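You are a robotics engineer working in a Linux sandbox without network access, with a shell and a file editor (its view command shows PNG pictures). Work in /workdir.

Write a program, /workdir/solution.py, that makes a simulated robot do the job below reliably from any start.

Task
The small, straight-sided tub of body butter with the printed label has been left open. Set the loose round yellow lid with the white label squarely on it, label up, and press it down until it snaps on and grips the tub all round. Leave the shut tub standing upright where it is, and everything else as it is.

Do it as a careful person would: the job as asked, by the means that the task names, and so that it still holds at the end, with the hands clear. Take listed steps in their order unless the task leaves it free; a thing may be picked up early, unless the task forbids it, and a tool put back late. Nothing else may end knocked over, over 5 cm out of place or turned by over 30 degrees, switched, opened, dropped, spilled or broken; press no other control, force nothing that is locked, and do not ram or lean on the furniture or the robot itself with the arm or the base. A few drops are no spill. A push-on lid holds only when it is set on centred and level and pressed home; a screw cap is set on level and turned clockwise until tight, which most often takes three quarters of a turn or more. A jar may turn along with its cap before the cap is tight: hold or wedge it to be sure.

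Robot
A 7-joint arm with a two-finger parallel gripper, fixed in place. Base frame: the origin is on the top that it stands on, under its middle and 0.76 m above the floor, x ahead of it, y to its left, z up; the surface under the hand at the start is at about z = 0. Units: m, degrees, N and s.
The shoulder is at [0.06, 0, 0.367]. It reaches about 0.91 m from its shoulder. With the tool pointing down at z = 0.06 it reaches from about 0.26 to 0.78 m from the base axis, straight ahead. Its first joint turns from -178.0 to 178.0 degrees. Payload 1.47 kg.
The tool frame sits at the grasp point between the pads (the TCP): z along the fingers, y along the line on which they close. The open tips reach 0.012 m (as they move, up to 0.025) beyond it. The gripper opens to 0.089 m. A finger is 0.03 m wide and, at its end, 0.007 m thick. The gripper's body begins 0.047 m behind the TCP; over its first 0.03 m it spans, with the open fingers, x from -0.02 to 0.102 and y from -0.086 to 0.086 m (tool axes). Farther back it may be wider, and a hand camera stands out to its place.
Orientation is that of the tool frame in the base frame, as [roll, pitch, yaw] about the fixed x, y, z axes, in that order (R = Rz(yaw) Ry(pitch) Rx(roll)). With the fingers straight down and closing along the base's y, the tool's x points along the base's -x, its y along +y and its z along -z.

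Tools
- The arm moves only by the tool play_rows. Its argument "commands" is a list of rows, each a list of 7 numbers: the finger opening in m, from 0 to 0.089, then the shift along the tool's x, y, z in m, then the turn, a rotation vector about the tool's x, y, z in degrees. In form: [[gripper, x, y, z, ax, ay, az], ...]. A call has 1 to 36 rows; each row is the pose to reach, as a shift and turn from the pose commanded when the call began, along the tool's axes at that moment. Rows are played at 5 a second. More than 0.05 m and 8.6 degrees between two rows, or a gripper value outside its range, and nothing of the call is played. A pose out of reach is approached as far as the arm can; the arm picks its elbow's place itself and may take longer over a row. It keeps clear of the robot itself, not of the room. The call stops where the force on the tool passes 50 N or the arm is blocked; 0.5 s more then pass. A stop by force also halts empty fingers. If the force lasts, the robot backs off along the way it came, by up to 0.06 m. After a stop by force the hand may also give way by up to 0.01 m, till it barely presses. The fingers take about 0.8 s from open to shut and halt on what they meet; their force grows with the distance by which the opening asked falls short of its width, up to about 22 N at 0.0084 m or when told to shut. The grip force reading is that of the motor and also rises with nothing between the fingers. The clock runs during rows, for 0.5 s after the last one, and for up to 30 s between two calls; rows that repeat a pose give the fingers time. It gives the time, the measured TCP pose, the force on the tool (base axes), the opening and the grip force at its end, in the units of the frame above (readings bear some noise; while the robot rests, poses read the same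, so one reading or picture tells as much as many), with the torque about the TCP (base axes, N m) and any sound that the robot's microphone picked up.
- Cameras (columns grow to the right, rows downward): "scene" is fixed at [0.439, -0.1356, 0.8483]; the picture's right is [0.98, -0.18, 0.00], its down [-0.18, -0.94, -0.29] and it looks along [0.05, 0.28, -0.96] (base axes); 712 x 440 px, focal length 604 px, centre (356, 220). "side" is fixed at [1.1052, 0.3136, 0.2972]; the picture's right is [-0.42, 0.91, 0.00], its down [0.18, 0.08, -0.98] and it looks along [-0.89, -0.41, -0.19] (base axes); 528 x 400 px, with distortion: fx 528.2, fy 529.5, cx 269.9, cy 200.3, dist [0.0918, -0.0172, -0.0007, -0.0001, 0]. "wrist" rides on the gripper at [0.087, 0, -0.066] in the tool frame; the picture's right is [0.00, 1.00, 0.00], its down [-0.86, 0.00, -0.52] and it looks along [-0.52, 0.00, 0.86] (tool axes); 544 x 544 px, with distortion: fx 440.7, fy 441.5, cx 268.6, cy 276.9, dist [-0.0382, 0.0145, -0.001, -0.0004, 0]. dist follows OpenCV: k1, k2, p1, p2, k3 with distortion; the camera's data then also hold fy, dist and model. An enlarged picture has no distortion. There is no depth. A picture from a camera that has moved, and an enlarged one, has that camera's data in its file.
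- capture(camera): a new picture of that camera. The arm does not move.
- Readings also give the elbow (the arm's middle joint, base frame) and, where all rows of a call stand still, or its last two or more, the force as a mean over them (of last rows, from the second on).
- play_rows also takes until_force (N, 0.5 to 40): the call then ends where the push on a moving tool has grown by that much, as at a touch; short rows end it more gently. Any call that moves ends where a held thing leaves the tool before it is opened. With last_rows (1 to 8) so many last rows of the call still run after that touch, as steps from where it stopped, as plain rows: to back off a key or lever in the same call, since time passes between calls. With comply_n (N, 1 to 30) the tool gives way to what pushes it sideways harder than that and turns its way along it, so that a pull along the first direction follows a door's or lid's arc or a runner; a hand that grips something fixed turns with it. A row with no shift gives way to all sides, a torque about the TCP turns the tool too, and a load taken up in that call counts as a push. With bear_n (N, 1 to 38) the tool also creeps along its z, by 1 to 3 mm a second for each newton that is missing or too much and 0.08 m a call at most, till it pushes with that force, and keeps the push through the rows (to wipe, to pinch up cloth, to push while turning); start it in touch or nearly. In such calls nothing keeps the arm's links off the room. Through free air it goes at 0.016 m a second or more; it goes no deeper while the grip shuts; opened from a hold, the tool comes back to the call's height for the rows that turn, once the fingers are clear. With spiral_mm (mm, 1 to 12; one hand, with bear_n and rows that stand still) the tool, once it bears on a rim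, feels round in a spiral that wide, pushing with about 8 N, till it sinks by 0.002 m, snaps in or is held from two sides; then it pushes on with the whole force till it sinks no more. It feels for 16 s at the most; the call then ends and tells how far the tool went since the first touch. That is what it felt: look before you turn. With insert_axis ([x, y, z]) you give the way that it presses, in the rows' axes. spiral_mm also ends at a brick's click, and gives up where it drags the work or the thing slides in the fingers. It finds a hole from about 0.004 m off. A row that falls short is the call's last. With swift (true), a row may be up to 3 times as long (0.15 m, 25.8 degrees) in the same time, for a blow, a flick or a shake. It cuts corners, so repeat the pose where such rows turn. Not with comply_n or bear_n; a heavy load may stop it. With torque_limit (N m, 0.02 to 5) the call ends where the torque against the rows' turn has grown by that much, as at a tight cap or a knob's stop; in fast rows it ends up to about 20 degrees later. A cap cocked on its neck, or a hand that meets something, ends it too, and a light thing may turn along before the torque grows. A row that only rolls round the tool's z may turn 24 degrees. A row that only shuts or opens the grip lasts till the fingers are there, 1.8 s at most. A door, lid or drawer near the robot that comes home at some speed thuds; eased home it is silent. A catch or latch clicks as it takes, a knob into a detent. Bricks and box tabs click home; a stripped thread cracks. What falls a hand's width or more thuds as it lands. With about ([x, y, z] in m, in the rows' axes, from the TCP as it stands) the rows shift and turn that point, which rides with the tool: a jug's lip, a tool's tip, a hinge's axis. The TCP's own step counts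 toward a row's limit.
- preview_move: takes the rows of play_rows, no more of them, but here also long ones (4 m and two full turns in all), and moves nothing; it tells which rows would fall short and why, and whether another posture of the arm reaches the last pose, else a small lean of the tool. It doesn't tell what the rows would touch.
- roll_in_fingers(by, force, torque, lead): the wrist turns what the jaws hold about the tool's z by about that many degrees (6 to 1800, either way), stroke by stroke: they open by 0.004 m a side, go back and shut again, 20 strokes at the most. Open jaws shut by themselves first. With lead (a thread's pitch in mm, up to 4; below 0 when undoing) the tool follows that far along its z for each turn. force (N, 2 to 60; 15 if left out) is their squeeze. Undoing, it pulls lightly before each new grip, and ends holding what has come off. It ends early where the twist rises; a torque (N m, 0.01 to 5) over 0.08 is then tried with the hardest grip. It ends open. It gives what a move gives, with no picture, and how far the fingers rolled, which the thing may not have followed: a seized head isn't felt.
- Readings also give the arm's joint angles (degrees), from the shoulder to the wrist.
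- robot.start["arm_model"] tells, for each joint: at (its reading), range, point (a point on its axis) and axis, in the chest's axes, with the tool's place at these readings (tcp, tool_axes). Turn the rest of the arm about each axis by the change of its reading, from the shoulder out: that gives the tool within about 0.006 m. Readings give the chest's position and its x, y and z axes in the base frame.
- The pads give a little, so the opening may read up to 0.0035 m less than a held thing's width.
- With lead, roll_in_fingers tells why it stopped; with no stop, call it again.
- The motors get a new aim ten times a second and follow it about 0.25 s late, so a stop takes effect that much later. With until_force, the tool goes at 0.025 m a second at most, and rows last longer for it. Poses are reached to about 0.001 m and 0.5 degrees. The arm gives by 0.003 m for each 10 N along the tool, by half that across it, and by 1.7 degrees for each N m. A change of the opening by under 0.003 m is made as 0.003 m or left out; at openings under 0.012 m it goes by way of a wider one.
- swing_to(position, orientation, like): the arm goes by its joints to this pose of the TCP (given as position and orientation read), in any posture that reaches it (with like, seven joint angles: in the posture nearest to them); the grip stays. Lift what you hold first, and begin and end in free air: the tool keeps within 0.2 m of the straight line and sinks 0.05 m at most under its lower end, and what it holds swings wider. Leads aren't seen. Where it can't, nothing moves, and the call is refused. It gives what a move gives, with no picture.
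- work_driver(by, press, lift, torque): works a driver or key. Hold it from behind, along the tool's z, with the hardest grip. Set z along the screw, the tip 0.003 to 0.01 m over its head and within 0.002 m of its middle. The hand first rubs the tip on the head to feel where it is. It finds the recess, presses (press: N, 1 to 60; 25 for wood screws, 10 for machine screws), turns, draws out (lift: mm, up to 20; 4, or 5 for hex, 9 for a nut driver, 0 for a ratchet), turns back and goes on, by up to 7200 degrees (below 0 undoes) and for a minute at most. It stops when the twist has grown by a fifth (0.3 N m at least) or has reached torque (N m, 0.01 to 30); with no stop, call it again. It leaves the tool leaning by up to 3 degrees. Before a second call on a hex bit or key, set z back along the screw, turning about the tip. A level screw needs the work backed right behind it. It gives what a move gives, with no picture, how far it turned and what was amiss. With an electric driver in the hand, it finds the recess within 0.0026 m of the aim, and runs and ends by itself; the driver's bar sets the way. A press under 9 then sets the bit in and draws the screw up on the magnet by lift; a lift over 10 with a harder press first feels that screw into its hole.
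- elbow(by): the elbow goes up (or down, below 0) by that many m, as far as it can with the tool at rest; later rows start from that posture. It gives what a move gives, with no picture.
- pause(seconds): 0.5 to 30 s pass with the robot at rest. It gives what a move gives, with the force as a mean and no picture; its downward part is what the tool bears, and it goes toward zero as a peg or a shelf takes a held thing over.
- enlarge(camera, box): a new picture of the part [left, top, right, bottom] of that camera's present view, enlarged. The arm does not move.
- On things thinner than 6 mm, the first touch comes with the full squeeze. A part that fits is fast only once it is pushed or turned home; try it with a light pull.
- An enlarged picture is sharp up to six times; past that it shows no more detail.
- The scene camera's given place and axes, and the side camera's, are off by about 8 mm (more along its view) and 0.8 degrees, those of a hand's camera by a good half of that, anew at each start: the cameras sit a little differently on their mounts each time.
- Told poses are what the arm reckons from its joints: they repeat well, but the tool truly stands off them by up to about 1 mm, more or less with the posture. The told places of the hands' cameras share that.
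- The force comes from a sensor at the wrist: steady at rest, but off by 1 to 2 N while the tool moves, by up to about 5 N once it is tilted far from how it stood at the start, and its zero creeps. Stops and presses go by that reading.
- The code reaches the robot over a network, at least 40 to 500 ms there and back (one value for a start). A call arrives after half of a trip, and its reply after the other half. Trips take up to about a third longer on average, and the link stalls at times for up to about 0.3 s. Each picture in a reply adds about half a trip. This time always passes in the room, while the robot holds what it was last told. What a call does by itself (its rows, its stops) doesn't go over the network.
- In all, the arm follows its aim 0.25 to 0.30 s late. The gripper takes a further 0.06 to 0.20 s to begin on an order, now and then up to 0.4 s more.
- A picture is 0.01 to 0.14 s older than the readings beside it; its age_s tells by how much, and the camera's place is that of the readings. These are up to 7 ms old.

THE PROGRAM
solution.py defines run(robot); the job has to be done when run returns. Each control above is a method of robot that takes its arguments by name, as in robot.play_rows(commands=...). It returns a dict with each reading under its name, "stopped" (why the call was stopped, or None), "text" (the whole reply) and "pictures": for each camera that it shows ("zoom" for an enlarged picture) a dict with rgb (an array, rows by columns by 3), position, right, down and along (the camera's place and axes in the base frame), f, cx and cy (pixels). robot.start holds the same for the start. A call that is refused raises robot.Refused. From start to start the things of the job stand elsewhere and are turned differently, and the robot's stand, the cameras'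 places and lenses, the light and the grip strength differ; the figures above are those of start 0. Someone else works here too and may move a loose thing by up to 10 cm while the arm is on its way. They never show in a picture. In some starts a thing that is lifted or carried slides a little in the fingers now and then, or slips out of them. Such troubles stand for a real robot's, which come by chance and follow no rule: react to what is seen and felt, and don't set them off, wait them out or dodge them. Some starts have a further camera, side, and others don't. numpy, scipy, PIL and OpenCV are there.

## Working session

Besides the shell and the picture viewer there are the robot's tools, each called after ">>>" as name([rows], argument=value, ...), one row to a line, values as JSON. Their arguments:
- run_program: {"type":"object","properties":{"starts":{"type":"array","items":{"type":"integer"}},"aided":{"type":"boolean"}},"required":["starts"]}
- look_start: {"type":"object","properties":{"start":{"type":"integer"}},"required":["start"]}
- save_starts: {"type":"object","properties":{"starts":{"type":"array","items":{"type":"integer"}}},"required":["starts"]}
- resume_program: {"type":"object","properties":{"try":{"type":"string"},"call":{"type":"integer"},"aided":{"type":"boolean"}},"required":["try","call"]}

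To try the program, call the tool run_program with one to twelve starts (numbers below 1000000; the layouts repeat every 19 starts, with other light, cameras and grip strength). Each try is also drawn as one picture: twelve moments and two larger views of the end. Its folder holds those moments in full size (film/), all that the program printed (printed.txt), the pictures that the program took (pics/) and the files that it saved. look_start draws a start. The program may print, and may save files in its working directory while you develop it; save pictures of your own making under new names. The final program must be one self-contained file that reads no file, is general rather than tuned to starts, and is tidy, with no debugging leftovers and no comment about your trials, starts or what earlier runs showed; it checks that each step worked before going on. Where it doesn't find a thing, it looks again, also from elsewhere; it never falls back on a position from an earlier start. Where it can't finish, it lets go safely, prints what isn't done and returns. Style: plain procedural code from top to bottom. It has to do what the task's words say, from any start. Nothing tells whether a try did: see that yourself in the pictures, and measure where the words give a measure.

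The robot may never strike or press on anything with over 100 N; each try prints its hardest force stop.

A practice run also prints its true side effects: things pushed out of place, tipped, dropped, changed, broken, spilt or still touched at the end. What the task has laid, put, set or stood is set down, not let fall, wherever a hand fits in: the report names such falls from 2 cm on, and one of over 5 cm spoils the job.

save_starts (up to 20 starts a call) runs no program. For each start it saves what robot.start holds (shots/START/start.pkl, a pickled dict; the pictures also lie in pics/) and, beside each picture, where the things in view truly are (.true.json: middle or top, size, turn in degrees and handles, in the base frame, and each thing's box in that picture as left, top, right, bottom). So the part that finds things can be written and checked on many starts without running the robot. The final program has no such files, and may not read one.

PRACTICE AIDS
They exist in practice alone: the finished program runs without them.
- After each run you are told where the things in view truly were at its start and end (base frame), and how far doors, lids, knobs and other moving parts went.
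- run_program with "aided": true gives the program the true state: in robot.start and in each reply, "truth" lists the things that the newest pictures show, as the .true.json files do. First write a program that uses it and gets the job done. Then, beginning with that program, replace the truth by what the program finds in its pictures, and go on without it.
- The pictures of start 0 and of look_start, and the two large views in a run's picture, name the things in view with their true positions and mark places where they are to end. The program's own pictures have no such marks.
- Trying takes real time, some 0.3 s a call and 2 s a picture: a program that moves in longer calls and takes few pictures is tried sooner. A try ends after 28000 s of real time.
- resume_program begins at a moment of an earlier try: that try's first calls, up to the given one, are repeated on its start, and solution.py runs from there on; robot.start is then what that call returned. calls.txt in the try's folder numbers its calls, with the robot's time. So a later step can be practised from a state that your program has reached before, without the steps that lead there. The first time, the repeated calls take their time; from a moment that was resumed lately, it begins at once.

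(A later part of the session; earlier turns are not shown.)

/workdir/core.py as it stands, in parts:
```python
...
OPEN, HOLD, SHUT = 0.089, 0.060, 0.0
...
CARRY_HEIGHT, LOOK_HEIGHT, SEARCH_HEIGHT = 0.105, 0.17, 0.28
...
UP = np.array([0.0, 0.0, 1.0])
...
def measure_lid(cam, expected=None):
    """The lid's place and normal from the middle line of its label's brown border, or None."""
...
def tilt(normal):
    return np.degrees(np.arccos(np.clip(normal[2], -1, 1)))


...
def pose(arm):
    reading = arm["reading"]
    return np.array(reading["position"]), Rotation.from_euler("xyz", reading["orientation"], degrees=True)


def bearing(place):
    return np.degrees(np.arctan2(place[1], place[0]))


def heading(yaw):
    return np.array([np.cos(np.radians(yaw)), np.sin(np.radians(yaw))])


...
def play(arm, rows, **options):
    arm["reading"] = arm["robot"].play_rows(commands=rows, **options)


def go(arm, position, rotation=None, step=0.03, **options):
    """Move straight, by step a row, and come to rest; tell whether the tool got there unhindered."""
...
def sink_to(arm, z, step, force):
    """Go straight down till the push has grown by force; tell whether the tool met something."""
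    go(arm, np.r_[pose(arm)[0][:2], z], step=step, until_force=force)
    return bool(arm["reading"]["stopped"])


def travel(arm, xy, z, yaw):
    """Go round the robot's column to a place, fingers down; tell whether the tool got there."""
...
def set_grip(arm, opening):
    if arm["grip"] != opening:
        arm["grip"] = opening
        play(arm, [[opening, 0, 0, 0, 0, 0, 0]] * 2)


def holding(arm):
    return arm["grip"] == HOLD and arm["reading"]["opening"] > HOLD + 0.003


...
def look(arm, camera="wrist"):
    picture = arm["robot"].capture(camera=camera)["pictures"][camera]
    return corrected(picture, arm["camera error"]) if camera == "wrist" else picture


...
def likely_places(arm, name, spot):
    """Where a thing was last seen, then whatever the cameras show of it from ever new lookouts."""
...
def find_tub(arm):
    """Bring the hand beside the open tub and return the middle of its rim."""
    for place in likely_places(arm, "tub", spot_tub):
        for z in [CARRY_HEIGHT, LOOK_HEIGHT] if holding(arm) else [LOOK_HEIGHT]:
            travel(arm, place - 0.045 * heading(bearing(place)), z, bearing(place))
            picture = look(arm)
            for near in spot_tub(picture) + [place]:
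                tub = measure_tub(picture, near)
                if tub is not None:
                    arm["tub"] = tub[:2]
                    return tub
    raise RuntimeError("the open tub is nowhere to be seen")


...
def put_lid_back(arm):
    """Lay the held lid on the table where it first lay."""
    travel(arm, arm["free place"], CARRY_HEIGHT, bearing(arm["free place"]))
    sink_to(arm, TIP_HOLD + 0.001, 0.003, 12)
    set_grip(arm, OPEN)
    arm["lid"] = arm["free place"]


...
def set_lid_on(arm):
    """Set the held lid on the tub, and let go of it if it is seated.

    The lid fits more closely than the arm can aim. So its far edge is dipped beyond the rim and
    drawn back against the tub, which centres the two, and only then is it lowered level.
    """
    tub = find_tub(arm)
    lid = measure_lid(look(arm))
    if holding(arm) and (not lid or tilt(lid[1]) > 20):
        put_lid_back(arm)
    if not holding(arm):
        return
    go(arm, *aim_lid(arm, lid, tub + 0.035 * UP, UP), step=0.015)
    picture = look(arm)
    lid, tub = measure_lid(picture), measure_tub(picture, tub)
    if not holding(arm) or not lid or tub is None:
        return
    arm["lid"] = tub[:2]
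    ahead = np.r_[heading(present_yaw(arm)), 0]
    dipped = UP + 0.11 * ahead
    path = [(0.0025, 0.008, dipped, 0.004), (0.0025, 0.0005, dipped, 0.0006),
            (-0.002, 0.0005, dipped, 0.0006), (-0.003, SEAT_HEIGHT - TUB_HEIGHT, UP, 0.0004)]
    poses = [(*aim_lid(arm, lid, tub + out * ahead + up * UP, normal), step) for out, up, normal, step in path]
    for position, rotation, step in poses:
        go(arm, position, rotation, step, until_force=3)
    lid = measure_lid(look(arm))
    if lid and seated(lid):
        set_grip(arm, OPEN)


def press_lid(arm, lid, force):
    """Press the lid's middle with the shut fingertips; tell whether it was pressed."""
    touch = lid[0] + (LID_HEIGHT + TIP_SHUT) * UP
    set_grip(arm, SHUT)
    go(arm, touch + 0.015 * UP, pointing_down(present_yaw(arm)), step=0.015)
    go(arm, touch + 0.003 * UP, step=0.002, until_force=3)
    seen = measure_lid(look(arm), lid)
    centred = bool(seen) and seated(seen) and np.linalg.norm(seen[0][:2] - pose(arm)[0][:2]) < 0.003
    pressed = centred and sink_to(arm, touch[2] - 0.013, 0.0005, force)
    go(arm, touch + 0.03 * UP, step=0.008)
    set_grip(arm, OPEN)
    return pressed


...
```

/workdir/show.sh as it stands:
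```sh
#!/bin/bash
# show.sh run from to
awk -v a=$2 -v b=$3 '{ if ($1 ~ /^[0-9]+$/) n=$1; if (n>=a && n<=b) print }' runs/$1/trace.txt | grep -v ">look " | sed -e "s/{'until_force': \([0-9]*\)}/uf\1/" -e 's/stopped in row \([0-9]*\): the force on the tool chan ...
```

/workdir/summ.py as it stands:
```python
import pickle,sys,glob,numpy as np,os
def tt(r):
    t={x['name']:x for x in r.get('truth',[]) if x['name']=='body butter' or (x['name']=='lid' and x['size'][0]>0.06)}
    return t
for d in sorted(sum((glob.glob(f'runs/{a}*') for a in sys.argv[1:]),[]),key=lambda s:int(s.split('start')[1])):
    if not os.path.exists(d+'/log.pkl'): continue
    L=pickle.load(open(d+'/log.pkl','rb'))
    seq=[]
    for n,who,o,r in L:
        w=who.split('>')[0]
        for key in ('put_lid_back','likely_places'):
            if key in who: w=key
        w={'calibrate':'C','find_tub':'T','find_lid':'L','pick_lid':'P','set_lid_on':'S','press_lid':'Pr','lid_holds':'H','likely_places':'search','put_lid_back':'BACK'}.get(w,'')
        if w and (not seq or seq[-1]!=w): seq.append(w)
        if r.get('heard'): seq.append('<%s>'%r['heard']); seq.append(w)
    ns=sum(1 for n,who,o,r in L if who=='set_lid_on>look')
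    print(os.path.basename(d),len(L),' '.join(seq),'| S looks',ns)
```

```bash
cd /workdir && python3 - <<'E'
s=open('core.py').read()
s=s.replace('''    """Bring the hand beside the open tub and return the middle of its rim."""
    for place in likely_places(arm, "tub", spot_tub):
        for z in [CARRY_HEIGHT, LOOK_HEIGHT] if holding(arm) else [LOOK_HEIGHT]:
            travel(arm, place - 0.045 * heading(bearing(place)), z, bearing(place))
''','''    """Bring the hand beside the open tub; return the middle of its rim, or None if the lid slips out."""
    carrying = holding(arm)
    for place in likely_places(arm, "tub", spot_tub):
        for z in [CARRY_HEIGHT, LOOK_HEIGHT] if carrying else [LOOK_HEIGHT]:
            travel(arm, place - 0.045 * heading(bearing(place)), z, bearing(place))
            if carrying and not holding(arm):
                return None
''')
s=s.replace('''    arm["reading"] = arm["robot"].play_rows(commands=rows, **options)
''','''    carrying = holding(arm)
    arm["reading"] = arm["robot"].play_rows(commands=rows, **options)
    if carrying:
        arm["lid"] = pose(arm)[0][:2]
''')
s=s.replace('''    arm["lid"] = arm["free place"]
''','')
s=s.replace('''    arm["lid"] = tub[:2]
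    ahead''','''    ahead''')
s=s.replace('''    tub = find_tub(arm)
    lid = measure_lid(look(arm))
    if holding(arm) and (not lid or tilt(lid[1]) > 20):
        put_lid_back(arm)
    if not holding(arm):
        return
''','''    tub = find_tub(arm)
    if not holding(arm):
        return
    lid = measure_lid(look(arm))
    if not lid or tilt(lid[1]) > 20:
        put_lid_back(arm)
        return
''')
s=s.replace('''        go(arm, position, rotation, step, until_force=3)
    lid''','''        go(arm, position, rotation, step, until_force=3)
        if not holding(arm):
            return
    lid''')
s=s.replace('''    pressed = centred and sink_to(arm, touch[2] - 0.013, 0.0005, force)
    go(arm, touch + 0.03 * UP, step=0.008)
    set_grip(arm, OPEN)
    return pressed
''','''    if centred:
        sink_to(arm, touch[2] - 0.024, 0.0008, force)
    go(arm, touch + 0.04 * UP, step=0.008)
    set_grip(arm, OPEN)
    return centred
''')
s=s.replace('''    """Go straight down till the push has grown by force; tell whether the tool met something."""
    go(arm, np.r_[pose(arm)[0][:2], z], step=step, until_force=force)
    return bool(arm["reading"]["stopped"])
''','''    """Go straight down, but only till the push has grown by force."""
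    go(arm, np.r_[pose(arm)[0][:2], z], step=step, until_force=force)
''')
open('core.py','w').write(s)
E
cat core.py devtail.py > solution.py; python3 -c "import core"
```

```text
(no output)
```

>>> run_program(starts=[16,17,18,19,20,21,22,23,24,25,26,27], aided=true)

```text
start 16: the program ran to its end; ended at 102 s after 60 calls; force stops 0; side effects: none; picture: runs/014_start16/film.png
truly, at the start (base frame, m): body butter middle [0.674, 0.148, 0.025], turned -58.0 degrees; glue bottle cap middle [0.293, 0.488, 0.164], turned 20.0 degrees; green highlighter cap middle [0.297, 0.24, 0.007], turned -178.0 degrees; pink highlighter cap middle [0.327, 0.246, 0.007], turned 177.0 degrees; glue bottle middle [0.293, 0.488, 0.125], turned 20.0 degrees; highlighter middle [0.298, 0.194, 0.008], turned -178.0 degrees; highlighter middle [0.324, 0.2, 0.008], turned 177.0 degrees; yellow highlighter cap middle [0.357, 0.251, 0.007], turned 172.0 degrees; black felt pen cap middle [0.181, 0.49, 0.114], turned 0.0 degrees; highlighter middle [0.35, 0.206, 0.008], turned 172.0 degrees; white earphone case lid middle [0.375, 0.35, 0.021], turned to -0.0 degrees (shut 0.0, open 115.0); red felt pen cap middle [0.181, 0.501, 0.114], turned 0.0 degrees; small white dish middle [0.18, 0.374, 0.015], turned 0.0 degrees; cream pot lid middle [0.293, 0.488, 0.075], turned 0.0 degrees; green felt pen cap middle [0.181, 0.512, 0.114], turned 0.0 degrees; white earphone case middle [0.375, 0.35, 0.007], turned 25.0 degrees
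truly, at the end (base frame, m): body butter middle [0.675, 0.148, 0.025], turned -57.0 degrees; lid middle [0.675, 0.148, 0.048], turned 15.0 degrees; crusted cream lip oil cap middle [0.815, 0.259, 0.008], turned 171.0 degrees; crusted white lip tint cap middle [0.834, 0.261, 0.006], turned 172.0 degrees; crusted cream lip oil middle [0.819, 0.283, 0.008], turned 171.0 degrees; long red black-cap lip gloss cap middle [0.858, 0.265, 0.008], turned 173.0 degrees; short pink black-cap lip gloss cap middle [0.872, 0.248, 0.008], turned 173.0 degrees; crusted white lip tint middle [0.838, 0.287, 0.006], turned 172.0 degrees; pink-cap lip gloss cap middle [0.89, 0.234, 0.007], turned 176.0 degrees; long red black-cap lip gloss middle [0.861, 0.29, 0.008], turned 173.0 degrees; short pink black-cap lip gloss middle [0.875, 0.272, 0.008], turned 173.0 degrees; frosted-cap lip tint cap middle [0.908, 0.253, 0.009], turned 176.0 degrees; pink-cap lip gloss middle [0.892, 0.262, 0.007], turned 176.0 degrees; frosted-cap lip tint middle [0.91, 0.277, 0.009], turned 176.0 degrees; highlighter middle [0.35, 0.206, 0.008], turned 172.0 degrees; yellow highlighter cap middle [0.357, 0.251, 0.007], turned 172.0 degrees
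truly, parts that move: white earphone case lid turns from 0 (shut) to 115 (open) degrees: -0 at the start, -0 to -0 on the way, -0 at the end; lilac pill case lid turns from 0 (shut) to 115 (open) degrees: -0 at the start, -0 to -0 on the way, -0 at the end
At a light pull the lid bears 1.5 N.
Done: the lid is snapped onto the tub.

start 17: the program ran to its end; ended at 122 s after 60 calls; force stops 0; side effects: none; picture: runs/014_start17/film.png
truly, at the start (base frame, m): body butter middle [0.309, 0.096, 0.025], turned -98.0 degrees; lid middle [0.55, 0.02, 0.005], turned 0.0 degrees
truly, at the end (base frame, m): body butter middle [0.308, 0.095, 0.025], turned -98.0 degrees; lid middle [0.308, 0.095, 0.048], turned 15.0 degrees; highlighter middle [0.274, 0.25, 0.008], turned 177.0 degrees; highlighter middle [0.3, 0.256, 0.008], turned 172.0 degrees; highlighter middle [0.248, 0.244, 0.008], turned -178.0 degrees; sponge middle [0.13, 0.17, 0.013]; pink highlighter cap middle [0.277, 0.296, 0.007], turned 177.0 degrees; green highlighter cap middle [0.247, 0.29, 0.007], turned -178.0 degrees; yellow highlighter cap middle [0.307, 0.301, 0.007], turned 172.0 degrees; small white dish middle [0.13, 0.297, 0.015], turned 0.0 degrees; white earphone case lid middle [0.325, 0.4, 0.021], turned to -0.0 degrees (shut 0.0, open 115.0); white earphone case middle [0.325, 0.4, 0.007], turned 25.0 degrees; yellow duck figure middle [0.317, 0.488, 0.028], turned 30.0 degrees
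truly, parts that move: white earphone case lid turns from 0 (shut) to 115 (open) degrees: -0 at the start, -0 to -0 on the way, -0 at the end
At a light pull the lid bears 2.0 N.
Done: the lid is snapped onto the tub.

start 18: the program ran to its end; ended at 128 s after 72 calls; force stops 0; side effects: none; picture: runs/014_start18/film.png
truly, at the start (base frame, m): body butter middle [0.309, 0.104, 0.025], turned 1.0 degrees; glue bottle cap middle [0.243, 0.538, 0.164], turned 20.0 degrees; glue bottle middle [0.243, 0.538, 0.125], turned 20.0 degrees; cream pot lid middle [0.243, 0.538, 0.075], turned 0.0 degrees; white earphone case lid middle [0.325, 0.4, 0.021], turned to -0.0 degrees (shut 0.0, open 115.0); white earphone case middle [0.325, 0.4, 0.007], turned 25.0 degrees; pink highlighter cap middle [0.277, 0.296, 0.007], turned 177.0 degrees; green highlighter cap middle [0.247, 0.29, 0.007], turned -178.0 degrees; red felt pen cap middle [0.131, 0.551, 0.114], turned 0.0 degrees; yellow highlighter cap middle [0.307, 0.301, 0.007], turned 172.0 degrees; yellow duck figure middle [0.317, 0.488, 0.028], turned 30.0 degrees; lilac pill case lid middle [0.322, 0.548, 0.062], turned to -0.0 degrees (shut 0.0, open 115.0); green felt pen cap middle [0.131, 0.562, 0.114], turned 0.0 degrees; cream-collared pot middle [0.243, 0.538, 0.038], turned 0.0 degrees; felt pen middle [0.16, 0.54, 0.065], turned 0.0 degrees; lilac pill case middle [0.322, 0.548, 0.049], turned 6.0 degrees
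truly, at the end (base frame, m): body butter middle [0.307, 0.104, 0.025], turned 1.0 degrees; lid middle [0.307, 0.104, 0.048], turned -5.0 degrees; highlighter middle [0.274, 0.25, 0.008], turned 177.0 degrees; highlighter middle [0.3, 0.256, 0.008], turned 172.0 degrees; highlighter middle [0.248, 0.244, 0.008], turned -178.0 degrees; sponge middle [0.13, 0.17, 0.013]; pink highlighter cap middle [0.277, 0.296, 0.007], turned 177.0 degrees; green highlighter cap middle [0.247, 0.29, 0.007], turned -178.0 degrees; yellow highlighter cap middle [0.307, 0.301, 0.007], turned 172.0 degrees; white earphone case lid middle [0.325, 0.4, 0.021], turned to -0.0 degrees (shut 0.0, open 115.0); white earphone case middle [0.325, 0.4, 0.007], turned 25.0 degrees; small white dish middle [0.1, 0.33, 0.015], turned 0.0 degrees; yellow duck figure middle [0.317, 0.488, 0.028], turned 30.0 degrees; glue bottle cap middle [0.243, 0.538, 0.164], turned 20.0 degrees; glue bottle middle [0.243, 0.538, 0.125], turned 20.0 degrees; face cloth middle [-0.107, 0.154, 0.003], its own corners [[-0.227, 0.027, 0.007], [0.003, 0.029, 0.003], [0.005, 0.266, 0.004], [-0.226, 0.263, 0.003]], 100% lying open
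truly, parts that move: white earphone case lid turns from 0 (shut) to 115 (open) degrees: -0 at the start, -0 to -0 on the way, -0 at the end; lilac pill case lid turns from 0 (shut) to 115 (open) degrees: -0 at the start, -0 to -0 on the way, -0 at the end; pink keepsake box lid turns from 0 (shut) to 115 (open) degrees: -0 at the start, -0 to -0 on the way, -0 at the end
At a light pull the lid bears 2.3 N.
Done: the lid is snapped onto the tub.

start 19: the program ran to its end; ended at 105 s after 60 calls; force stops 0; side effects: none; picture: runs/014_start19/film.png
truly, at the start (base frame, m): body butter middle [0.632, 0.113, 0.025], turned -90.0 degrees; lid middle [0.55, -0.03, 0.005], turned 0.0 degrees
truly, at the end (base frame, m): body butter middle [0.633, 0.113, 0.025], turned -89.0 degrees; lid middle [0.633, 0.113, 0.048], turned 13.0 degrees; crusted cream lip oil cap middle [0.765, 0.259, 0.008], turned 171.0 degrees; crusted white lip tint cap middle [0.784, 0.261, 0.006], turned 172.0 degrees; long red black-cap lip gloss cap middle [0.808, 0.265, 0.008], turned 173.0 degrees; crusted cream lip oil middle [0.769, 0.283, 0.008], turned 171.0 degrees; short pink black-cap lip gloss cap middle [0.822, 0.248, 0.008], turned 173.0 degrees; crusted white lip tint middle [0.788, 0.287, 0.006], turned 172.0 degrees; long red black-cap lip gloss middle [0.811, 0.29, 0.008], turned 173.0 degrees; highlighter middle [0.3, 0.206, 0.008], turned 172.0 degrees; yellow highlighter cap middle [0.307, 0.251, 0.007], turned 172.0 degrees; highlighter middle [0.274, 0.2, 0.008], turned 177.0 degrees; pink highlighter cap middle [0.277, 0.246, 0.007], turned 177.0 degrees; white earphone case lid middle [0.325, 0.35, 0.021], turned to -0.0 degrees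 (shut 0.0, open 115.0); white earphone case middle [0.325, 0.35, 0.007], turned 25.0 degrees; highlighter middle [0.248, 0.194, 0.008], turned -178.0 degrees
truly, parts that move: white earphone case lid turns from 0 (shut) to 115 (open) degrees: -0 at the start, -0 to -0 on the way, -0 at the end
At a light pull the lid bears 1.9 N.
Done: the lid is snapped onto the tub.

start 20: the program ran to its end; ended at 99 s after 60 calls; force stops 0; side effects: none; picture: runs/014_start20/film.png
truly, at the start (base frame, m): body butter middle [0.613, 0.069, 0.025], turned -148.0 degrees; highlighter middle [0.3, 0.206, 0.008], turned 172.0 degrees; highlighter middle [0.274, 0.2, 0.008], turned 177.0 degrees; highlighter middle [0.248, 0.194, 0.008], turned -178.0 degrees; yellow highlighter cap middle [0.307, 0.251, 0.007], turned 172.0 degrees; pink highlighter cap middle [0.277, 0.246, 0.007], turned 177.0 degrees; green highlighter cap middle [0.247, 0.24, 0.007], turned -178.0 degrees; sponge middle [0.13, 0.12, 0.013]; white earphone case lid middle [0.325, 0.35, 0.021], turned to -0.0 degrees (shut 0.0, open 115.0); lid middle [0.55, -0.03, 0.005], turned 0.0 degrees; white earphone case middle [0.325, 0.35, 0.007], turned 25.0 degrees; yellow duck figure middle [0.317, 0.438, 0.028], turned 30.0 degrees; lilac pill case lid middle [0.322, 0.498, 0.062], turned to -0.0 degrees (shut 0.0, open 115.0); small white dish middle [0.13, 0.391, 0.015], turned 0.0 degrees
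truly, at the end (base frame, m): body butter middle [0.615, 0.069, 0.025], turned -147.0 degrees; lid middle [0.615, 0.069, 0.048], turned -5.0 degrees; highlighter middle [0.3, 0.206, 0.008], turned 172.0 degrees; yellow highlighter cap middle [0.307, 0.251, 0.007], turned 172.0 degrees; highlighter middle [0.274, 0.2, 0.008], turned 177.0 degrees; pink highlighter cap middle [0.277, 0.246, 0.007], turned 177.0 degrees; highlighter middle [0.248, 0.194, 0.008], turned -178.0 degrees; white earphone case lid middle [0.325, 0.35, 0.021], turned to -0.0 degrees (shut 0.0, open 115.0); white earphone case middle [0.325, 0.35, 0.007], turned 25.0 degrees; green highlighter cap middle [0.247, 0.24, 0.007], turned -178.0 degrees
truly, parts that move: white earphone case lid turns from 0 (shut) to 115 (open) degrees: -0 at the start, -0 to -0 on the way, -0 at the end; lilac pill case lid turns from 0 (shut) to 115 (open) degrees: -0 at the start, -0 to -0 on the way, -0 at the end
At a light pull the lid bears 2.0 N.
Done: the lid is snapped onto the tub.

start 21: the program ran to its end; ended at 183 s after 94 calls; force stops 0; side effects: none; picture: runs/014_start21/film.png
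truly, at the start (base frame, m): body butter middle [0.612, 0.077, 0.025], turned 112.0 degrees; lid middle [0.55, -0.03, 0.005], turned 0.0 degrees; highlighter middle [0.3, 0.206, 0.008], turned 172.0 degrees; highlighter middle [0.274, 0.2, 0.008], turned 177.0 degrees; yellow highlighter cap middle [0.307, 0.251, 0.007], turned 172.0 degrees; highlighter middle [0.248, 0.194, 0.008], turned -178.0 degrees; pink highlighter cap middle [0.277, 0.246, 0.007], turned 177.0 degrees; green highlighter cap middle [0.247, 0.24, 0.007], turned -178.0 degrees; white earphone case lid middle [0.325, 0.35, 0.021], turned to -0.0 degrees (shut 0.0, open 115.0); white earphone case middle [0.325, 0.35, 0.007], turned 25.0 degrees; sponge middle [0.13, 0.12, 0.013]; crusted cream lip oil cap middle [0.765, 0.259, 0.008], turned 171.0 degrees
truly, at the end (base frame, m): body butter middle [0.611, 0.078, 0.025], turned 111.0 degrees; lid middle [0.611, 0.078, 0.048], turned 18.0 degrees; crusted cream lip oil cap middle [0.765, 0.259, 0.008], turned 171.0 degrees; crusted white lip tint cap middle [0.784, 0.261, 0.006], turned 172.0 degrees; long red black-cap lip gloss cap middle [0.808, 0.265, 0.008], turned 173.0 degrees; short pink black-cap lip gloss cap middle [0.822, 0.248, 0.008], turned 173.0 degrees; pink-cap lip gloss cap middle [0.84, 0.234, 0.007], turned 176.0 degrees; crusted cream lip oil middle [0.769, 0.283, 0.008], turned 171.0 degrees; crusted white lip tint middle [0.788, 0.287, 0.006], turned 172.0 degrees; frosted-cap lip tint cap middle [0.858, 0.253, 0.009], turned 176.0 degrees; short pink black-cap lip gloss middle [0.825, 0.272, 0.008], turned 173.0 degrees; long red black-cap lip gloss middle [0.811, 0.29, 0.008], turned 173.0 degrees; pink-cap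 lip gloss middle [0.842, 0.262, 0.007], turned 176.0 degrees; frosted-cap lip tint middle [0.86, 0.277, 0.009], turned 176.0 degrees; highlighter middle [0.3, 0.206, 0.008], turned 172.0 degrees; yellow highlighter cap middle [0.307, 0.251, 0.007], turned 172.0 degrees
truly, parts that move: white earphone case lid turns from 0 (shut) to 115 (open) degrees: -0 at the start, -0 to -0 on the way, -0 at the end
At a light pull the lid bears 1.8 N.
Done: the lid is snapped onto the tub.

start 22: the program ran to its end; ended at 107 s after 60 calls; force stops 0; side effects: none; picture: runs/014_start22/film.png
truly, at the start (base frame, m): body butter middle [0.469, 0.278, 0.025], turned 43.0 degrees; lid middle [0.55, 0.02, 0.005], turned 0.0 degrees; highlighter middle [0.3, 0.256, 0.008], turned 172.0 degrees; highlighter middle [0.274, 0.25, 0.008], turned 177.0 degrees; yellow highlighter cap middle [0.307, 0.301, 0.007], turned 172.0 degrees; highlighter middle [0.248, 0.244, 0.008], turned -178.0 degrees; pink highlighter cap middle [0.277, 0.296, 0.007], turned 177.0 degrees; crusted cream lip oil cap middle [0.765, 0.309, 0.008], turned 171.0 degrees; crusted white lip tint cap middle [0.784, 0.311, 0.006], turned 172.0 degrees; green highlighter cap middle [0.247, 0.29, 0.007], turned -178.0 degrees; white earphone case lid middle [0.325, 0.4, 0.021], turned to -0.0 degrees (shut 0.0, open 115.0); crusted cream lip oil middle [0.769, 0.333, 0.008], turned 171.0 degrees; long red black-cap lip gloss cap middle [0.808, 0.315, 0.008], turned 173.0 degrees; white earphone case middle [0.325, 0.4, 0.007], turned 25.0 degrees; short pink black-cap lip gloss cap middle [0.822, 0.298, 0.008], turned 173.0 degrees; crusted white lip tint middle [0.788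, 0.337, 0.006], turned 172.0 degrees
truly, at the end (base frame, m): body butter middle [0.468, 0.277, 0.025], turned 43.0 degrees; lid middle [0.468, 0.277, 0.048], turned 29.0 degrees; yellow highlighter cap middle [0.307, 0.301, 0.007], turned 172.0 degrees; highlighter middle [0.3, 0.256, 0.008], turned 172.0 degrees; white earphone case lid middle [0.325, 0.4, 0.021], turned to -0.0 degrees (shut 0.0, open 115.0); white earphone case middle [0.325, 0.4, 0.007], turned 25.0 degrees; pink highlighter cap middle [0.277, 0.296, 0.007], turned 177.0 degrees; highlighter middle [0.274, 0.25, 0.008], turned 177.0 degrees; green highlighter cap middle [0.247, 0.29, 0.007], turned -178.0 degrees; highlighter middle [0.248, 0.244, 0.008], turned -178.0 degrees; yellow duck figure middle [0.317, 0.488, 0.028], turned 30.0 degrees; panda figure middle [0.413, 0.539, 0.039], turned 0.0 degrees; lilac pill case lid middle [0.322, 0.548, 0.062], turned to -0.0 degrees (shut 0.0, open 115.0); lilac pill case middle [0.322, 0.548, 0.049], turned 6.0 degrees; pink keepsake box lid middle [0.327, 0.548, 0.038], turned to -0.0 degrees (shut 0.0, open 115.0); small white dish middle [0.177, 0.33, 0.015], turned 0.0 degrees
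truly, parts that move: white earphone case lid turns from 0 (shut) to 115 (open) degrees: -0 at the start, -0 to -0 on the way, -0 at the end; lilac pill case lid turns from 0 (shut) to 115 (open) degrees: -0 at the start, -0 to -0 on the way, -0 at the end; pink keepsake box lid turns from 0 (shut) to 115 (open) degrees: -0 at the start, -0 to -0 on the way, -0 at the end
At a light pull the lid bears 1.6 N.
Done: the lid is snapped onto the tub.

start 23: the program ran to its end; ended at 99 s after 60 calls; force stops 0; side effects: none; picture: runs/014_start23/film.png
truly, at the start (base frame, m): body butter middle [0.428, 0.126, 0.025], turned 68.0 degrees; lid middle [0.55, 0.02, 0.005], turned 0.0 degrees
truly, at the end (base frame, m): body butter middle [0.427, 0.126, 0.025], turned 68.0 degrees; lid middle [0.427, 0.126, 0.049], turned 8.0 degrees; highlighter middle [0.3, 0.256, 0.008], turned 172.0 degrees; highlighter middle [0.274, 0.25, 0.008], turned 177.0 degrees; highlighter middle [0.248, 0.244, 0.008], turned -178.0 degrees; yellow highlighter cap middle [0.307, 0.301, 0.007], turned 172.0 degrees; pink highlighter cap middle [0.277, 0.296, 0.007], turned 177.0 degrees; green highlighter cap middle [0.247, 0.29, 0.007], turned -178.0 degrees; white earphone case lid middle [0.325, 0.4, 0.021], turned to -0.0 degrees (shut 0.0, open 115.0); white earphone case middle [0.325, 0.4, 0.007], turned 25.0 degrees; sponge middle [0.13, 0.17, 0.013]; yellow duck figure middle [0.317, 0.488, 0.028], turned 30.0 degrees; panda figure middle [0.413, 0.539, 0.039], turned 0.0 degrees; lilac pill case lid middle [0.322, 0.548, 0.062], turned to -0.0 degrees (shut 0.0, open 115.0)
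truly, parts that move: white earphone case lid turns from 0 (shut) to 115 (open) degrees: -0 at the start, -0 to -0 on the way, -0 at the end; lilac pill case lid turns from 0 (shut) to 115 (open) degrees: -0 at the start, -0 to -0 on the way, -0 at the end; pink keepsake box lid turns from 0 (shut) to 115 (open) degrees: -0 at the start, -0 to -0 on the way, -0 at the end
At a light pull the lid bears 1.6 N.
Done: the lid is snapped onto the tub.

start 24: the program ran to its end; ended at 105 s after 60 calls; force stops 0; side effects: none; picture: runs/014_start24/film.png
truly, at the start (base frame, m): body butter middle [0.569, 0.156, 0.025], turned -166.0 degrees; lid middle [0.5, 0.02, 0.005], turned 0.0 degrees
truly, at the end (base frame, m): body butter middle [0.569, 0.156, 0.025], turned -166.0 degrees; lid middle [0.569, 0.156, 0.048], turned 13.0 degrees; highlighter middle [0.25, 0.256, 0.008], turned 172.0 degrees; yellow highlighter cap middle [0.257, 0.301, 0.007], turned 172.0 degrees; highlighter middle [0.224, 0.25, 0.008], turned 177.0 degrees; pink highlighter cap middle [0.227, 0.296, 0.007], turned 177.0 degrees; white earphone case lid middle [0.275, 0.4, 0.021], turned to -0.0 degrees (shut 0.0, open 115.0); highlighter middle [0.198, 0.244, 0.008], turned -178.0 degrees; white earphone case middle [0.275, 0.4, 0.007], turned 25.0 degrees; green highlighter cap middle [0.197, 0.29, 0.007], turned -178.0 degrees
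truly, parts that move: white earphone case lid turns from 0 (shut) to 115 (open) degrees: -0 at the start, -0 to -0 on the way, -0 at the end
At a light pull the lid bears 1.9 N.
Done: the lid is snapped onto the tub.

start 25: the program ran to its end; ended at 101 s after 60 calls; force stops 0; side effects: none; picture: runs/014_start25/film.png
truly, at the start (base frame, m): body butter middle [0.59, 0.264, 0.025], turned 145.0 degrees; lid middle [0.55, -0.03, 0.005], turned 0.0 degrees
truly, at the end (base frame, m): body butter middle [0.59, 0.263, 0.025], turned 145.0 degrees; lid middle [0.59, 0.263, 0.048], turned 28.0 degrees; crusted cream lip oil cap middle [0.765, 0.259, 0.008], turned 171.0 degrees; crusted cream lip oil middle [0.769, 0.283, 0.008], turned 171.0 degrees; crusted white lip tint cap middle [0.784, 0.261, 0.006], turned 172.0 degrees; crusted white lip tint middle [0.788, 0.287, 0.006], turned 172.0 degrees; long red black-cap lip gloss cap middle [0.808, 0.265, 0.008], turned 173.0 degrees; long red black-cap lip gloss middle [0.811, 0.29, 0.008], turned 173.0 degrees; short pink black-cap lip gloss cap middle [0.822, 0.248, 0.008], turned 173.0 degrees; short pink black-cap lip gloss middle [0.825, 0.272, 0.008], turned 173.0 degrees; pink-cap lip gloss middle [0.842, 0.262, 0.007], turned 176.0 degrees; pink-cap lip gloss cap middle [0.84, 0.234, 0.007], turned 176.0 degrees; frosted-cap lip tint cap middle [0.858, 0.253, 0.009], turned 176.0 degrees; frosted-cap lip tint middle [0.86, 0.277, 0.009], turned 176.0 degrees; white earphone case lid middle [0.325, 0.35, 0.021], turned to -0.0 degrees (shut 0.0, open 115.0); panda figure middle [0.413, 0.489, 0.039], turned 0.0 degrees
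truly, parts that move: white earphone case lid turns from 0 (shut) to 115 (open) degrees: -0 at the start, -0 to -0 on the way, -0 at the end
At a light pull the lid bears 2.1 N.
Done: the lid is snapped onto the tub.

start 26: the program ran to its end; ended at 103 s after 61 calls; force stops 0; side effects: none; picture: runs/014_start26/film.png
truly, at the start (base frame, m): body butter middle [0.291, 0.074, 0.025], turned -58.0 degrees; sponge middle [0.424, -0.17, 0.013]; face cloth middle [0.603, -0.326, 0.003], its own corners [[0.777, -0.321, 0.007], [0.613, -0.16, 0.003], [0.445, -0.326, 0.004], [0.61, -0.487, 0.003]], 100% lying open; highlighter middle [0.288, -0.139, 0.008], turned -43.0 degrees; highlighter middle [0.266, -0.125, 0.008], turned -48.0 degrees; green highlighter cap middle [0.257, -0.172, 0.007], turned -43.0 degrees; highlighter middle [0.243, -0.11, 0.008], turned -53.0 degrees; pink highlighter cap middle [0.231, -0.155, 0.007], turned -48.0 degrees; cotton bud middle [0.421, -0.44, 0.007], turned 143.0 degrees; cotton bud box lid middle [0.41, -0.453, 0.018], turned 143.0 degrees; cotton bud middle [0.416, -0.444, 0.007], turned 143.0 degrees; cotton bud middle [0.413, -0.45, 0.007], turned 143.0 degrees; yellow highlighter cap middle [0.207, -0.137, 0.007], turned -53.0 degrees; cotton bud box middle [0.41, -0.453, 0.009], turned 143.0 degrees; cotton bud middle [0.408, -0.454, 0.007], turned 143.0 degrees; cotton bud middle [0.405, -0.461, 0.007], turned 143.0 degrees
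truly, at the end (base frame, m): body butter middle [0.288, 0.073, 0.025], turned -59.0 degrees; lid middle [0.288, 0.073, 0.048], turned 90.0 degrees; highlighter middle [0.243, -0.11, 0.008], turned -53.0 degrees; highlighter middle [0.266, -0.125, 0.008], turned -48.0 degrees; highlighter middle [0.288, -0.139, 0.008], turned -43.0 degrees; yellow highlighter cap middle [0.207, -0.137, 0.007], turned -53.0 degrees; pink highlighter cap middle [0.231, -0.155, 0.007], turned -48.0 degrees; green highlighter cap middle [0.257, -0.172, 0.007], turned -43.0 degrees; sponge middle [0.424, -0.17, 0.013]; white earphone case lid middle [0.124, -0.194, 0.021], turned to -0.0 degrees (shut 0.0, open 115.0); white earphone case middle [0.124, -0.194, 0.007], turned 160.0 degrees; yellow duck figure middle [0.067, -0.262, 0.028], turned 165.0 degrees
truly, parts that move: white earphone case lid turns from 0 (shut) to 115 (open) degrees: -0 at the start, -0 to -0 on the way, -0 at the end
At a light pull the lid bears 1.9 N.
Done: the lid is snapped onto the tub.

start 27: the program ran to its end; ended at 100 s after 60 calls; force stops 0; side effects: none; picture: runs/014_start27/film.png
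truly, at the start (base frame, m): body butter middle [0.457, 0.115, 0.025], turned 44.0 degrees; highlighter middle [0.25, 0.256, 0.008], turned 172.0 degrees; highlighter middle [0.224, 0.25, 0.008], turned 177.0 degrees; pink highlighter cap middle [0.227, 0.296, 0.007], turned 177.0 degrees; yellow highlighter cap middle [0.257, 0.301, 0.007], turned 172.0 degrees; glue bottle cap middle [0.193, 0.538, 0.164], turned 20.0 degrees; highlighter middle [0.198, 0.244, 0.008], turned -178.0 degrees; green highlighter cap middle [0.197, 0.29, 0.007], turned -178.0 degrees; white earphone case lid middle [0.275, 0.4, 0.021], turned to -0.0 degrees (shut 0.0, open 115.0); white earphone case middle [0.275, 0.4, 0.007], turned 25.0 degrees; glue bottle middle [0.193, 0.538, 0.125], turned 20.0 degrees; sponge middle [0.08, 0.17, 0.013]; small white dish middle [0.08, 0.381, 0.015], turned 0.0 degrees; cream pot lid middle [0.193, 0.538, 0.075], turned 0.0 degrees; yellow duck figure middle [0.267, 0.488, 0.028], turned 30.0 degrees; black felt pen cap middle [0.081, 0.54, 0.114], turned 0.0 degrees
truly, at the end (base frame, m): body butter middle [0.409, 0.193, 0.025], turned 43.0 degrees; lid middle [0.409, 0.193, 0.048], turned 23.0 degrees; highlighter middle [0.25, 0.256, 0.008], turned 172.0 degrees; yellow highlighter cap middle [0.257, 0.301, 0.007], turned 172.0 degrees; highlighter middle [0.224, 0.25, 0.008], turned 177.0 degrees; pink highlighter cap middle [0.227, 0.296, 0.007], turned 177.0 degrees; highlighter middle [0.198, 0.244, 0.008], turned -178.0 degrees; green highlighter cap middle [0.197, 0.29, 0.007], turned -178.0 degrees; white earphone case lid middle [0.275, 0.4, 0.021], turned to -0.0 degrees (shut 0.0, open 115.0); white earphone case middle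 [0.275, 0.4, 0.007], turned 25.0 degrees; yellow duck figure middle [0.267, 0.488, 0.028], turned 30.0 degrees; crusted cream lip oil cap middle [0.715, 0.309, 0.008], turned 171.0 degrees; sponge middle [0.08, 0.17, 0.013]; crusted white lip tint cap middle [0.734, 0.311, 0.006], turned 172.0 degrees; crusted cream lip oil middle [0.719, 0.333, 0.008], turned 171.0 degrees; panda figure middle [0.363, 0.539, 0.039], turned 0.0 degrees
truly, parts that move: white earphone case lid turns from 0 (shut) to 115 (open) degrees: -0 at the start, -0 to -0 on the way, -0 at the end; lilac pill case lid turns from 0 (shut) to 115 (open) degrees: -0 at the start, -0 to -0 on the way, -0 at the end
At a light pull the lid bears 1.8 N.
Done: the lid is snapped onto the tub.
```

```bash
cd /workdir && python3 summ.py 014
```

```text
014_start16 60 C T L P S L Pr <snap> Pr H L | S looks 3
014_start17 60 C T L P S L Pr <snap> Pr H L | S looks 3
014_start18 72 C T L P L P S L Pr <snap> Pr H L | S looks 3
014_start19 60 C T L P S L Pr <snap> Pr H L | S looks 3
014_start20 60 C T L P S L Pr <snap> Pr H L | S looks 3
014_start21 94 C T L P L P L P L P S L Pr <snap> Pr H L | S looks 3
014_start22 60 C T L P S L Pr <snap> Pr H L | S looks 3
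014_start23 60 C T L P S L Pr <snap> Pr H L | S looks 3
014_start24 60 C T L P S L Pr <snap> Pr H L | S looks 3
014_start25 60 C T L P S L Pr <snap> Pr H L | S looks 3
014_start26 61 C T L P S L Pr <snap> Pr H L | S looks 3
014_start27 60 C T L P S L Pr <snap> Pr H L | S looks 3
```

```bash
cd /workdir && ./show.sh 014_start23 31 60 190; echo; ./show.sh 014_start18 15 36 190; echo; ./show.sh 014_start21 19 58 190 | grep -v "= lid\|find_lid\|t>go"; grep -o "b\[[^]]*\]" runs/014_start27/trace.txt | uniq -c | head -3
```

```text
 31 set_lid_on>go uf3 50.5 [0.4339,0.1277,0.0691] [-179.7,6.9,16.2] [-0.1,-0.1,-0.1] 0.0713   b[0.428,0.126,0.025]/0 l[0.432,0.127,0.055]/6 
 32 set_lid_on>go uf3 53.2 [0.4299,0.1258,0.0686] [179.9,6.6,16.1] [0.2,0.0,-0.3] 0.0713   b[0.427,0.125,0.025]/0 l[0.427,0.125,0.054]/6 
 33 set_lid_on>go uf3 57.3 [0.4262,0.1261,0.064] [-179.8,0.4,16.1] [0.3,-0.3,0.2] 0.0713   b[0.426,0.125,0.025]/0 l[0.425,0.126,0.05]/0 
       = lid [426.   126.18  44.59] tilt [ 0.02 -0.05]
 35 set_lid_on>set_grip  59.0 [0.4262,0.1261,0.0639] [-179.8,0.4,16.1] [0.0,-0.3,0.3] 0.0884   b[0.426,0.125,0.025]/0 l[0.425,0.126,0.049]/0 
 36 find_lid>t>rise_to>go  60.7 [0.4262,0.1259,0.1049] [-179.8,0.4,16.1] [0.0,-0.1,-0.1] 0.0884   b[0.426,0.125,0.025]/0 l[0.425,0.126,0.049]/0 
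 37 find_lid>t>go  62.4 [0.4261,0.1254,0.1702] [-179.8,0.0,16.3] [-0.3,-0.2,-0.1] 0.0884   b[0.426,0.125,0.025]/0 l[0.425,0.126,0.049]/0 
       = lid [425.92 126.47  44.63] tilt [-0.02  0.01]
 39 press_lid>set_grip  64.7 [0.4261,0.1254,0.17] [-179.8,0.0,16.3] [-0.2,-0.2,-0.2] 0.0   b[0.426,0.125,0.025]/0 l[0.425,0.126,0.049]/0 
 40 press_lid>go  67.0 [0.4261,0.1263,0.0945] [-179.8,0.0,16.3] [0.0,-0.1,0.0] 0.0   b[0.426,0.125,0.025]/0 l[0.425,0.126,0.049]/0 
 41 press_lid>go uf3 69.3 [0.4254,0.1267,0.0828] [179.8,-0.1,16.4] [-0.1,-0.1,0.1] 0.0   b[0.426,0.125,0.025]/0 l[0.425,0.126,0.049]/0 
       = lid [425.97 126.18  44.57] tilt [0.02 0.03]
 43 press_lid>sink_to>go uf20 73.5 [0.4267,0.1269,0.0792] [179.8,-0.1,16.4] [-0.7,-0.4,2.4] 0.0 snap stopped in row 16: the force on the tool changed by as much as was ask b[0.427,0.126,0.02
 44 press_lid>go  75.8 [0.4254,0.1261,0.1188] [179.8,-0.1,16.4] [-0.2,-0.2,0.0] 0.0   b[0.427,0.126,0.025]/0 l[0.427,0.126,0.049]/0 
 45 press_lid>set_grip  77.7 [0.4254,0.1261,0.1186] [179.8,-0.1,16.4] [-0.1,-0.1,-0.1] 0.0888   b[0.427,0.126,0.025]/0 l[0.427,0.126,0.049]/0 
       = lid [427.14 126.36  44.54] tilt [-0.    0.03]
 47 lid_holds>straddle_lid>t>go  79.2 [0.4269,0.1265,0.0951] [-179.8,0.1,16.4] [-0.2,-0.2,0.2] 0.0888   b[0.427,0.126,0.025]/0 l[0.427,0.126,0.049]/0 
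       = lid [427.21 126.42  44.69] tilt [-0.05  0.06]
 49 lid_holds>straddle_lid>go uf4 81.5 [0.4268,0.1266,0.0784] [179.8,-0.2,16.4] [-0.2,-0.1,0.0] 0.0888   b[0.427,0.126,0.025]/0 l[0.427,0.126,0.049]/0 
 50 lid_holds>straddle_lid>go uf4 84.7 [0.4278,0.1266,0.0637] [-179.8,0.1,16.4] [-0.1,0.0,0.0] 0.0888   b[0.427,0.126,0.025]/0 l[0.427,0.126,0.049]/0 
       = lid [427.2  126.5   44.49] tilt [-0.    0.02]
 52 lid_holds>upward_force {'seconds': 1.0} 86.5 [0.4277,0.1266,0.0637] [-179.8,0.1,16.4] [0.0,0.0,0.0] 0.0888   b[0.427,0.126,0.025]/0 l[0.427,0.126,0.049]/0 
 53 lid_holds>set_grip  88.0 [0.4277,0.1266,0.0638] [-179.8,0.1,16.4] [-0.1,0.1,0.2] 0.0713   b[0.427,0.126,0.025]/0 l[0.427,0.126,0.049]/0 
 54 lid_holds>go  89.7 [0.4276,0.1266,0.0669] [-179.8,0.1,16.4] [-0.2,-0.2,-1.6] 0.0713   b[0.427,0.126,0.027]/0 l[0.427,0.126,0.052]/0 
 55 lid_holds>upward_force {'seconds': 1.0} 91.4 [0.4276,0.1266,0.0669] [-179.8,0.1,16.4] [-0.1,-0.2,-1.6] 0.0713   b[0.427,0.126,0.028]/0 l[0.427,0.126,0.052]/0 
 56 lid_holds>sink_to>go uf4 93.7 [0.428,0.1269,0.0639] [-179.8,0.1,16.4] [-0.3,-0.1,-0.2] 0.0713  STOP8 b[0.427,0.126,0.025]/0 l[0.427,0.127,0.049]/0 
 57 lid_holds>set_grip  95.2 [0.428,0.1268,0.0638] [-179.8,0.1,16.4] [-0.3,-0.4,-0.1] 0.0884   b[0.427,0.126,0.025]/0 l[0.427,0.126,0.049]/0 
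 58 find_lid>t>rise_to>go  96.9 [0.4277,0.1269,0.1048] [-179.8,0.1,16.4] [-0.2,-0.1,0.0] 0.0884   b[0.427,0.126,0.025]/0 l[0.427,0.126,0.049]/0 
 59 find_lid>t>go  98.5 [0.4274,0.1268,0.1701] [-179.8,0.1,16.4] [-0.1,-0.3,-0.1] 0.0884   b[0.427,0.126,0.025]/0 l[0.427,0.126,0.049]/0 
       = lid [427.18 126.99  44.54] tilt [-0.01  0.08]

 15 find_lid>t>go  29.2 [0.5471,0.0243,0.1699] [-179.8,0.1,2.6] [-0.3,0.1,0.3] 0.0888   b[0.309,0.104,0.025]/0 l[0.55,0.02,0.005]/0 
       = lid [ 5.5027e+02  2.0390e+01 -6.0000e-02] tilt [ 0.03 -0.12]
       = grasp_yaws [  2. -13.  17. -28.]
 18 pick_lid>straddle_lid>t>go  31.8 [0.5499,0.0199,0.0901] [179.7,-0.2,2.1] [-0.4,0.3,0.3] 0.0888   b[0.309,0.104,0.025]/0 l[0.55,0.02,0.005]/0 
       = lid [5.4997e+02 2.0140e+01 2.0000e-02] tilt [ 0.02 -0.  ]
 20 pick_lid>straddle_lid>go uf4 36.5 [0.5503,0.0205,0.0338] [-179.8,-0.1,2.1] [-0.1,0.2,0.2] 0.0888   b[0.309,0.104,0.025]/0 l[0.55,0.02,0.005]/0 
 21 pick_lid>straddle_lid>go uf4 39.7 [0.5502,0.02,0.0191] [-179.8,0.3,2.0] [0.0,0.1,0.4] 0.0888   b[0.309,0.104,0.025]/0 l[0.55,0.02,0.005]/0 
       = lid [5.4982e+02 2.0380e+01 2.0000e-02] tilt [ 0.08 -0.05]
 23 pick_lid>set_grip  41.7 [0.5502,0.02,0.0192] [-179.8,0.3,2.0] [-0.1,0.2,0.9] 0.0721   b[0.309,0.104,0.025]/0 l[0.55,0.02,0.005]/0 
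 24 pick_lid>rise_to>go  43.6 [0.5493,0.0204,0.0991] [-179.8,0.3,2.1] [0.0,0.1,-0.1] 0.06  stopped in row 6: the held thing left the tool; the commanded pose is  b[0.309,0.104,0.025]/0 l[0.5
 25 set_grip  45.2 [0.5496,0.0203,0.0991] [-179.8,0.3,2.0] [-0.1,0.4,-0.1] 0.0888   b[0.309,0.104,0.025]/0 l[0.55,0.019,0.005]/0 
 26 find_lid>t>rise_to>go  46.6 [0.5495,0.0203,0.1045] [-179.8,0.3,2.0] [-0.4,0.1,0.1] 0.0888   b[0.309,0.104,0.025]/0 l[0.55,0.019,0.005]/0 
 27 find_lid>t>go  48.4 [0.5489,0.0204,0.1701] [-179.8,0.3,2.0] [-0.2,0.2,0.6] 0.0888   b[0.309,0.104,0.025]/0 l[0.55,0.019,0.005]/0 
       = lid [5.5021e+02 1.9700e+01 1.9000e-01] tilt [-0.04 -0.01]
       = grasp_yaws [  2.  17. -13. -28.]
 30 pick_lid>straddle_lid>t>go  51.0 [0.5508,0.0193,0.0901] [179.7,-0.2,2.0] [-0.1,0.4,0.3] 0.0888   b[0.309,0.104,0.025]/0 l[0.55,0.019,0.005]/0 
       = lid [550.06  19.78  -0.  ] tilt [ 0.04 -0.04]
 32 pick_lid>straddle_lid>go uf4 55.6 [0.5505,0.0197,0.0343] [-179.8,-0.1,2.1] [-0.2,0.0,0.4] 0.0888   b[0.309,0.104,0.025]/0 l[0.55,0.019,0.005]/0 
 33 pick_lid>straddle_lid>go uf4 59.0 [0.5498,0.0197,0.0192] [179.7,-0.1,2.1] [0.2,0.3,0.5] 0.0888   b[0.309,0.104,0.025]/0 l[0.55,0.019,0.005]/0 
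       = lid [ 5.5008e+02  1.9820e+01 -7.0000e-02] tilt [ 0.07 -0.01]
 35 pick_lid>set_grip  61.0 [0.5497,0.0197,0.0192] [179.7,-0.1,2.1] [0.1,0.2,0.6] 0.0721   b[0.309,0.104,0.025]/0 l[0.55,0.019,0.005]/0 
 36 pick_lid>rise_to>go  63.4 [0.5496,0.02,0.1046] [179.7,-0.1,2.1] [0.0,0.4,0.2] 0.0721   b[0.309,0.104,0.025]/0 l[0.55,0.02,0.09]/0 

 20 pick_lid>straddle_lid>go uf4 38.1 [0.5501,-0.0308,0.034] [-179.9,0.1,-3.0] [0.2,0.1,-0.5] 0.0887   b[0.612,0.077,0.025]/0 l[0.55,-0.03,0.005]/0 
 21 pick_lid>straddle_lid>go uf4 41.5 [0.5501,-0.0296,0.0191] [179.8,-0.3,-3.0] [0.0,0.0,0.0] 0.0887   b[0.612,0.077,0.025]/0 l[0.55,-0.03,0.005]/0 
 23 pick_lid>set_grip  44.0 [0.5501,-0.0295,0.0193] [179.8,-0.3,-3.0] [0.0,-0.1,0.6] 0.0721   b[0.612,0.077,0.025]/0 l[0.55,-0.029,0.005]/0 
 24 pick_lid>rise_to>go  46.1 [0.5495,-0.0298,0.0996] [179.8,-0.3,-3.1] [-0.1,0.1,-0.2] 0.06  stopped in row 6: the held thing left the tool; the commanded pose is  b[0.612,0.077,0.025]/0 l[
 25 set_grip  47.9 [0.5496,-0.0298,0.0995] [179.8,-0.3,-3.0] [0.1,-0.1,-0.3] 0.0887   b[0.612,0.077,0.025]/0 l[0.548,-0.024,0.005]/0 
       = grasp_yaws [ 12.  -3.  27. -63.]
 32 pick_lid>straddle_lid>go uf4 60.0 [0.5491,-0.0241,0.0336] [-179.9,-0.3,12.3] [-0.2,0.2,-0.5] 0.0887   b[0.612,0.077,0.025]/0 l[0.548,-0.024,0.005]/0 
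 33 pick_lid>straddle_lid>go uf4 63.4 [0.5482,-0.0246,0.0192] [179.7,0.1,12.8] [0.0,0.1,-0.2] 0.0887   b[0.612,0.077,0.025]/0 l[0.548,-0.024,0.005]/0 
 35 pick_lid>set_grip  65.8 [0.5482,-0.0246,0.0192] [179.7,0.1,12.8] [0.0,0.1,0.0] 0.0707   b[0.612,0.077,0.025]/0 l[0.548,-0.024,0.005]/0 
 36 pick_lid>rise_to>go  68.3 [0.5481,-0.0247,0.1053] [179.7,0.1,12.8] [0.1,-0.1,-0.3] 0.06  stopped in row 8: the held thing left the tool; the commanded pose is  b[0.612,0.077,0.025]/0 l[0
 37 set_grip  70.1 [0.5482,-0.0246,0.1051] [179.7,0.1,12.8] [0.1,-0.2,-0.1] 0.0887   b[0.612,0.077,0.025]/0 l[0.551,-0.024,0.005]/0 
       = grasp_yaws [ 12.  27.  -3. -63.]
 43 pick_lid>straddle_lid>go uf4 80.4 [0.552,-0.0245,0.0345] [-180.0,0.0,12.3] [-0.3,0.2,-0.1] 0.0887   b[0.612,0.077,0.025]/0 l[0.551,-0.024,0.005]/0 
 44 pick_lid>straddle_lid>go uf4 84.0 [0.5513,-0.0244,0.0188] [-180.0,-0.1,12.3] [-0.2,0.0,-0.3] 0.0887   b[0.612,0.077,0.025]/0 l[0.551,-0.024,0.005]/0 
 46 pick_lid>set_grip  86.7 [0.5514,-0.0244,0.019] [-180.0,0.0,12.8] [0.1,-0.3,0.1] 0.0707   b[0.612,0.077,0.025]/0 l[0.551,-0.024,0.005]/0 
 47 pick_lid>rise_to>go  89.1 [0.551,-0.0245,0.1052] [-180.0,-0.1,12.8] [0.3,0.1,-0.4] 0.06  stopped in row 8: the held thing left the tool; the commanded pose is  b[0.612,0.077,0.025]/0 l[0
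 48 set_grip  90.9 [0.551,-0.0244,0.1051] [-180.0,-0.1,12.8] [0.2,0.0,-0.6] 0.0887   b[0.612,0.077,0.025]/0 l[0.552,-0.024,0.005]/0 
       = grasp_yaws [ 13.  28.  -2. -77.]
 54 pick_lid>straddle_lid>go uf4 101.2 [0.5525,-0.0238,0.0341] [179.8,0.0,12.7] [-0.1,0.0,-0.3] 0.0887   b[0.612,0.077,0.025]/0 l[0.552,-0.024,0.005]/0 
 55 pick_lid>straddle_lid>go uf4 104.8 [0.5515,-0.0235,0.0191] [179.8,0.0,12.7] [0.0,-0.3,-0.4] 0.0887   b[0.612,0.077,0.025]/0 l[0.552,-0.024,0.005]/0 
 57 pick_lid>set_grip  107.2 [0.5515,-0.0236,0.0193] [-179.9,-0.3,12.7] [0.1,0.4,0.2] 0.0704   b[0.612,0.077,0.025]/0 l[0.551,-0.023,0.005]/0 
 58 pick_lid>rise_to>go  109.8 [0.5524,-0.0241,0.105] [-179.9,-0.3,12.7] [0.1,-0.2,-0.5] 0.0704   b[0.612,0.077,0.025]/0 l[0.552,-0.024,0.09]/0 
      5 b[0.457, 0.115, 0.025]
     14 b[0.409, 0.194, 0.025]
      7 b[0.407, 0.193, 0.025]
```

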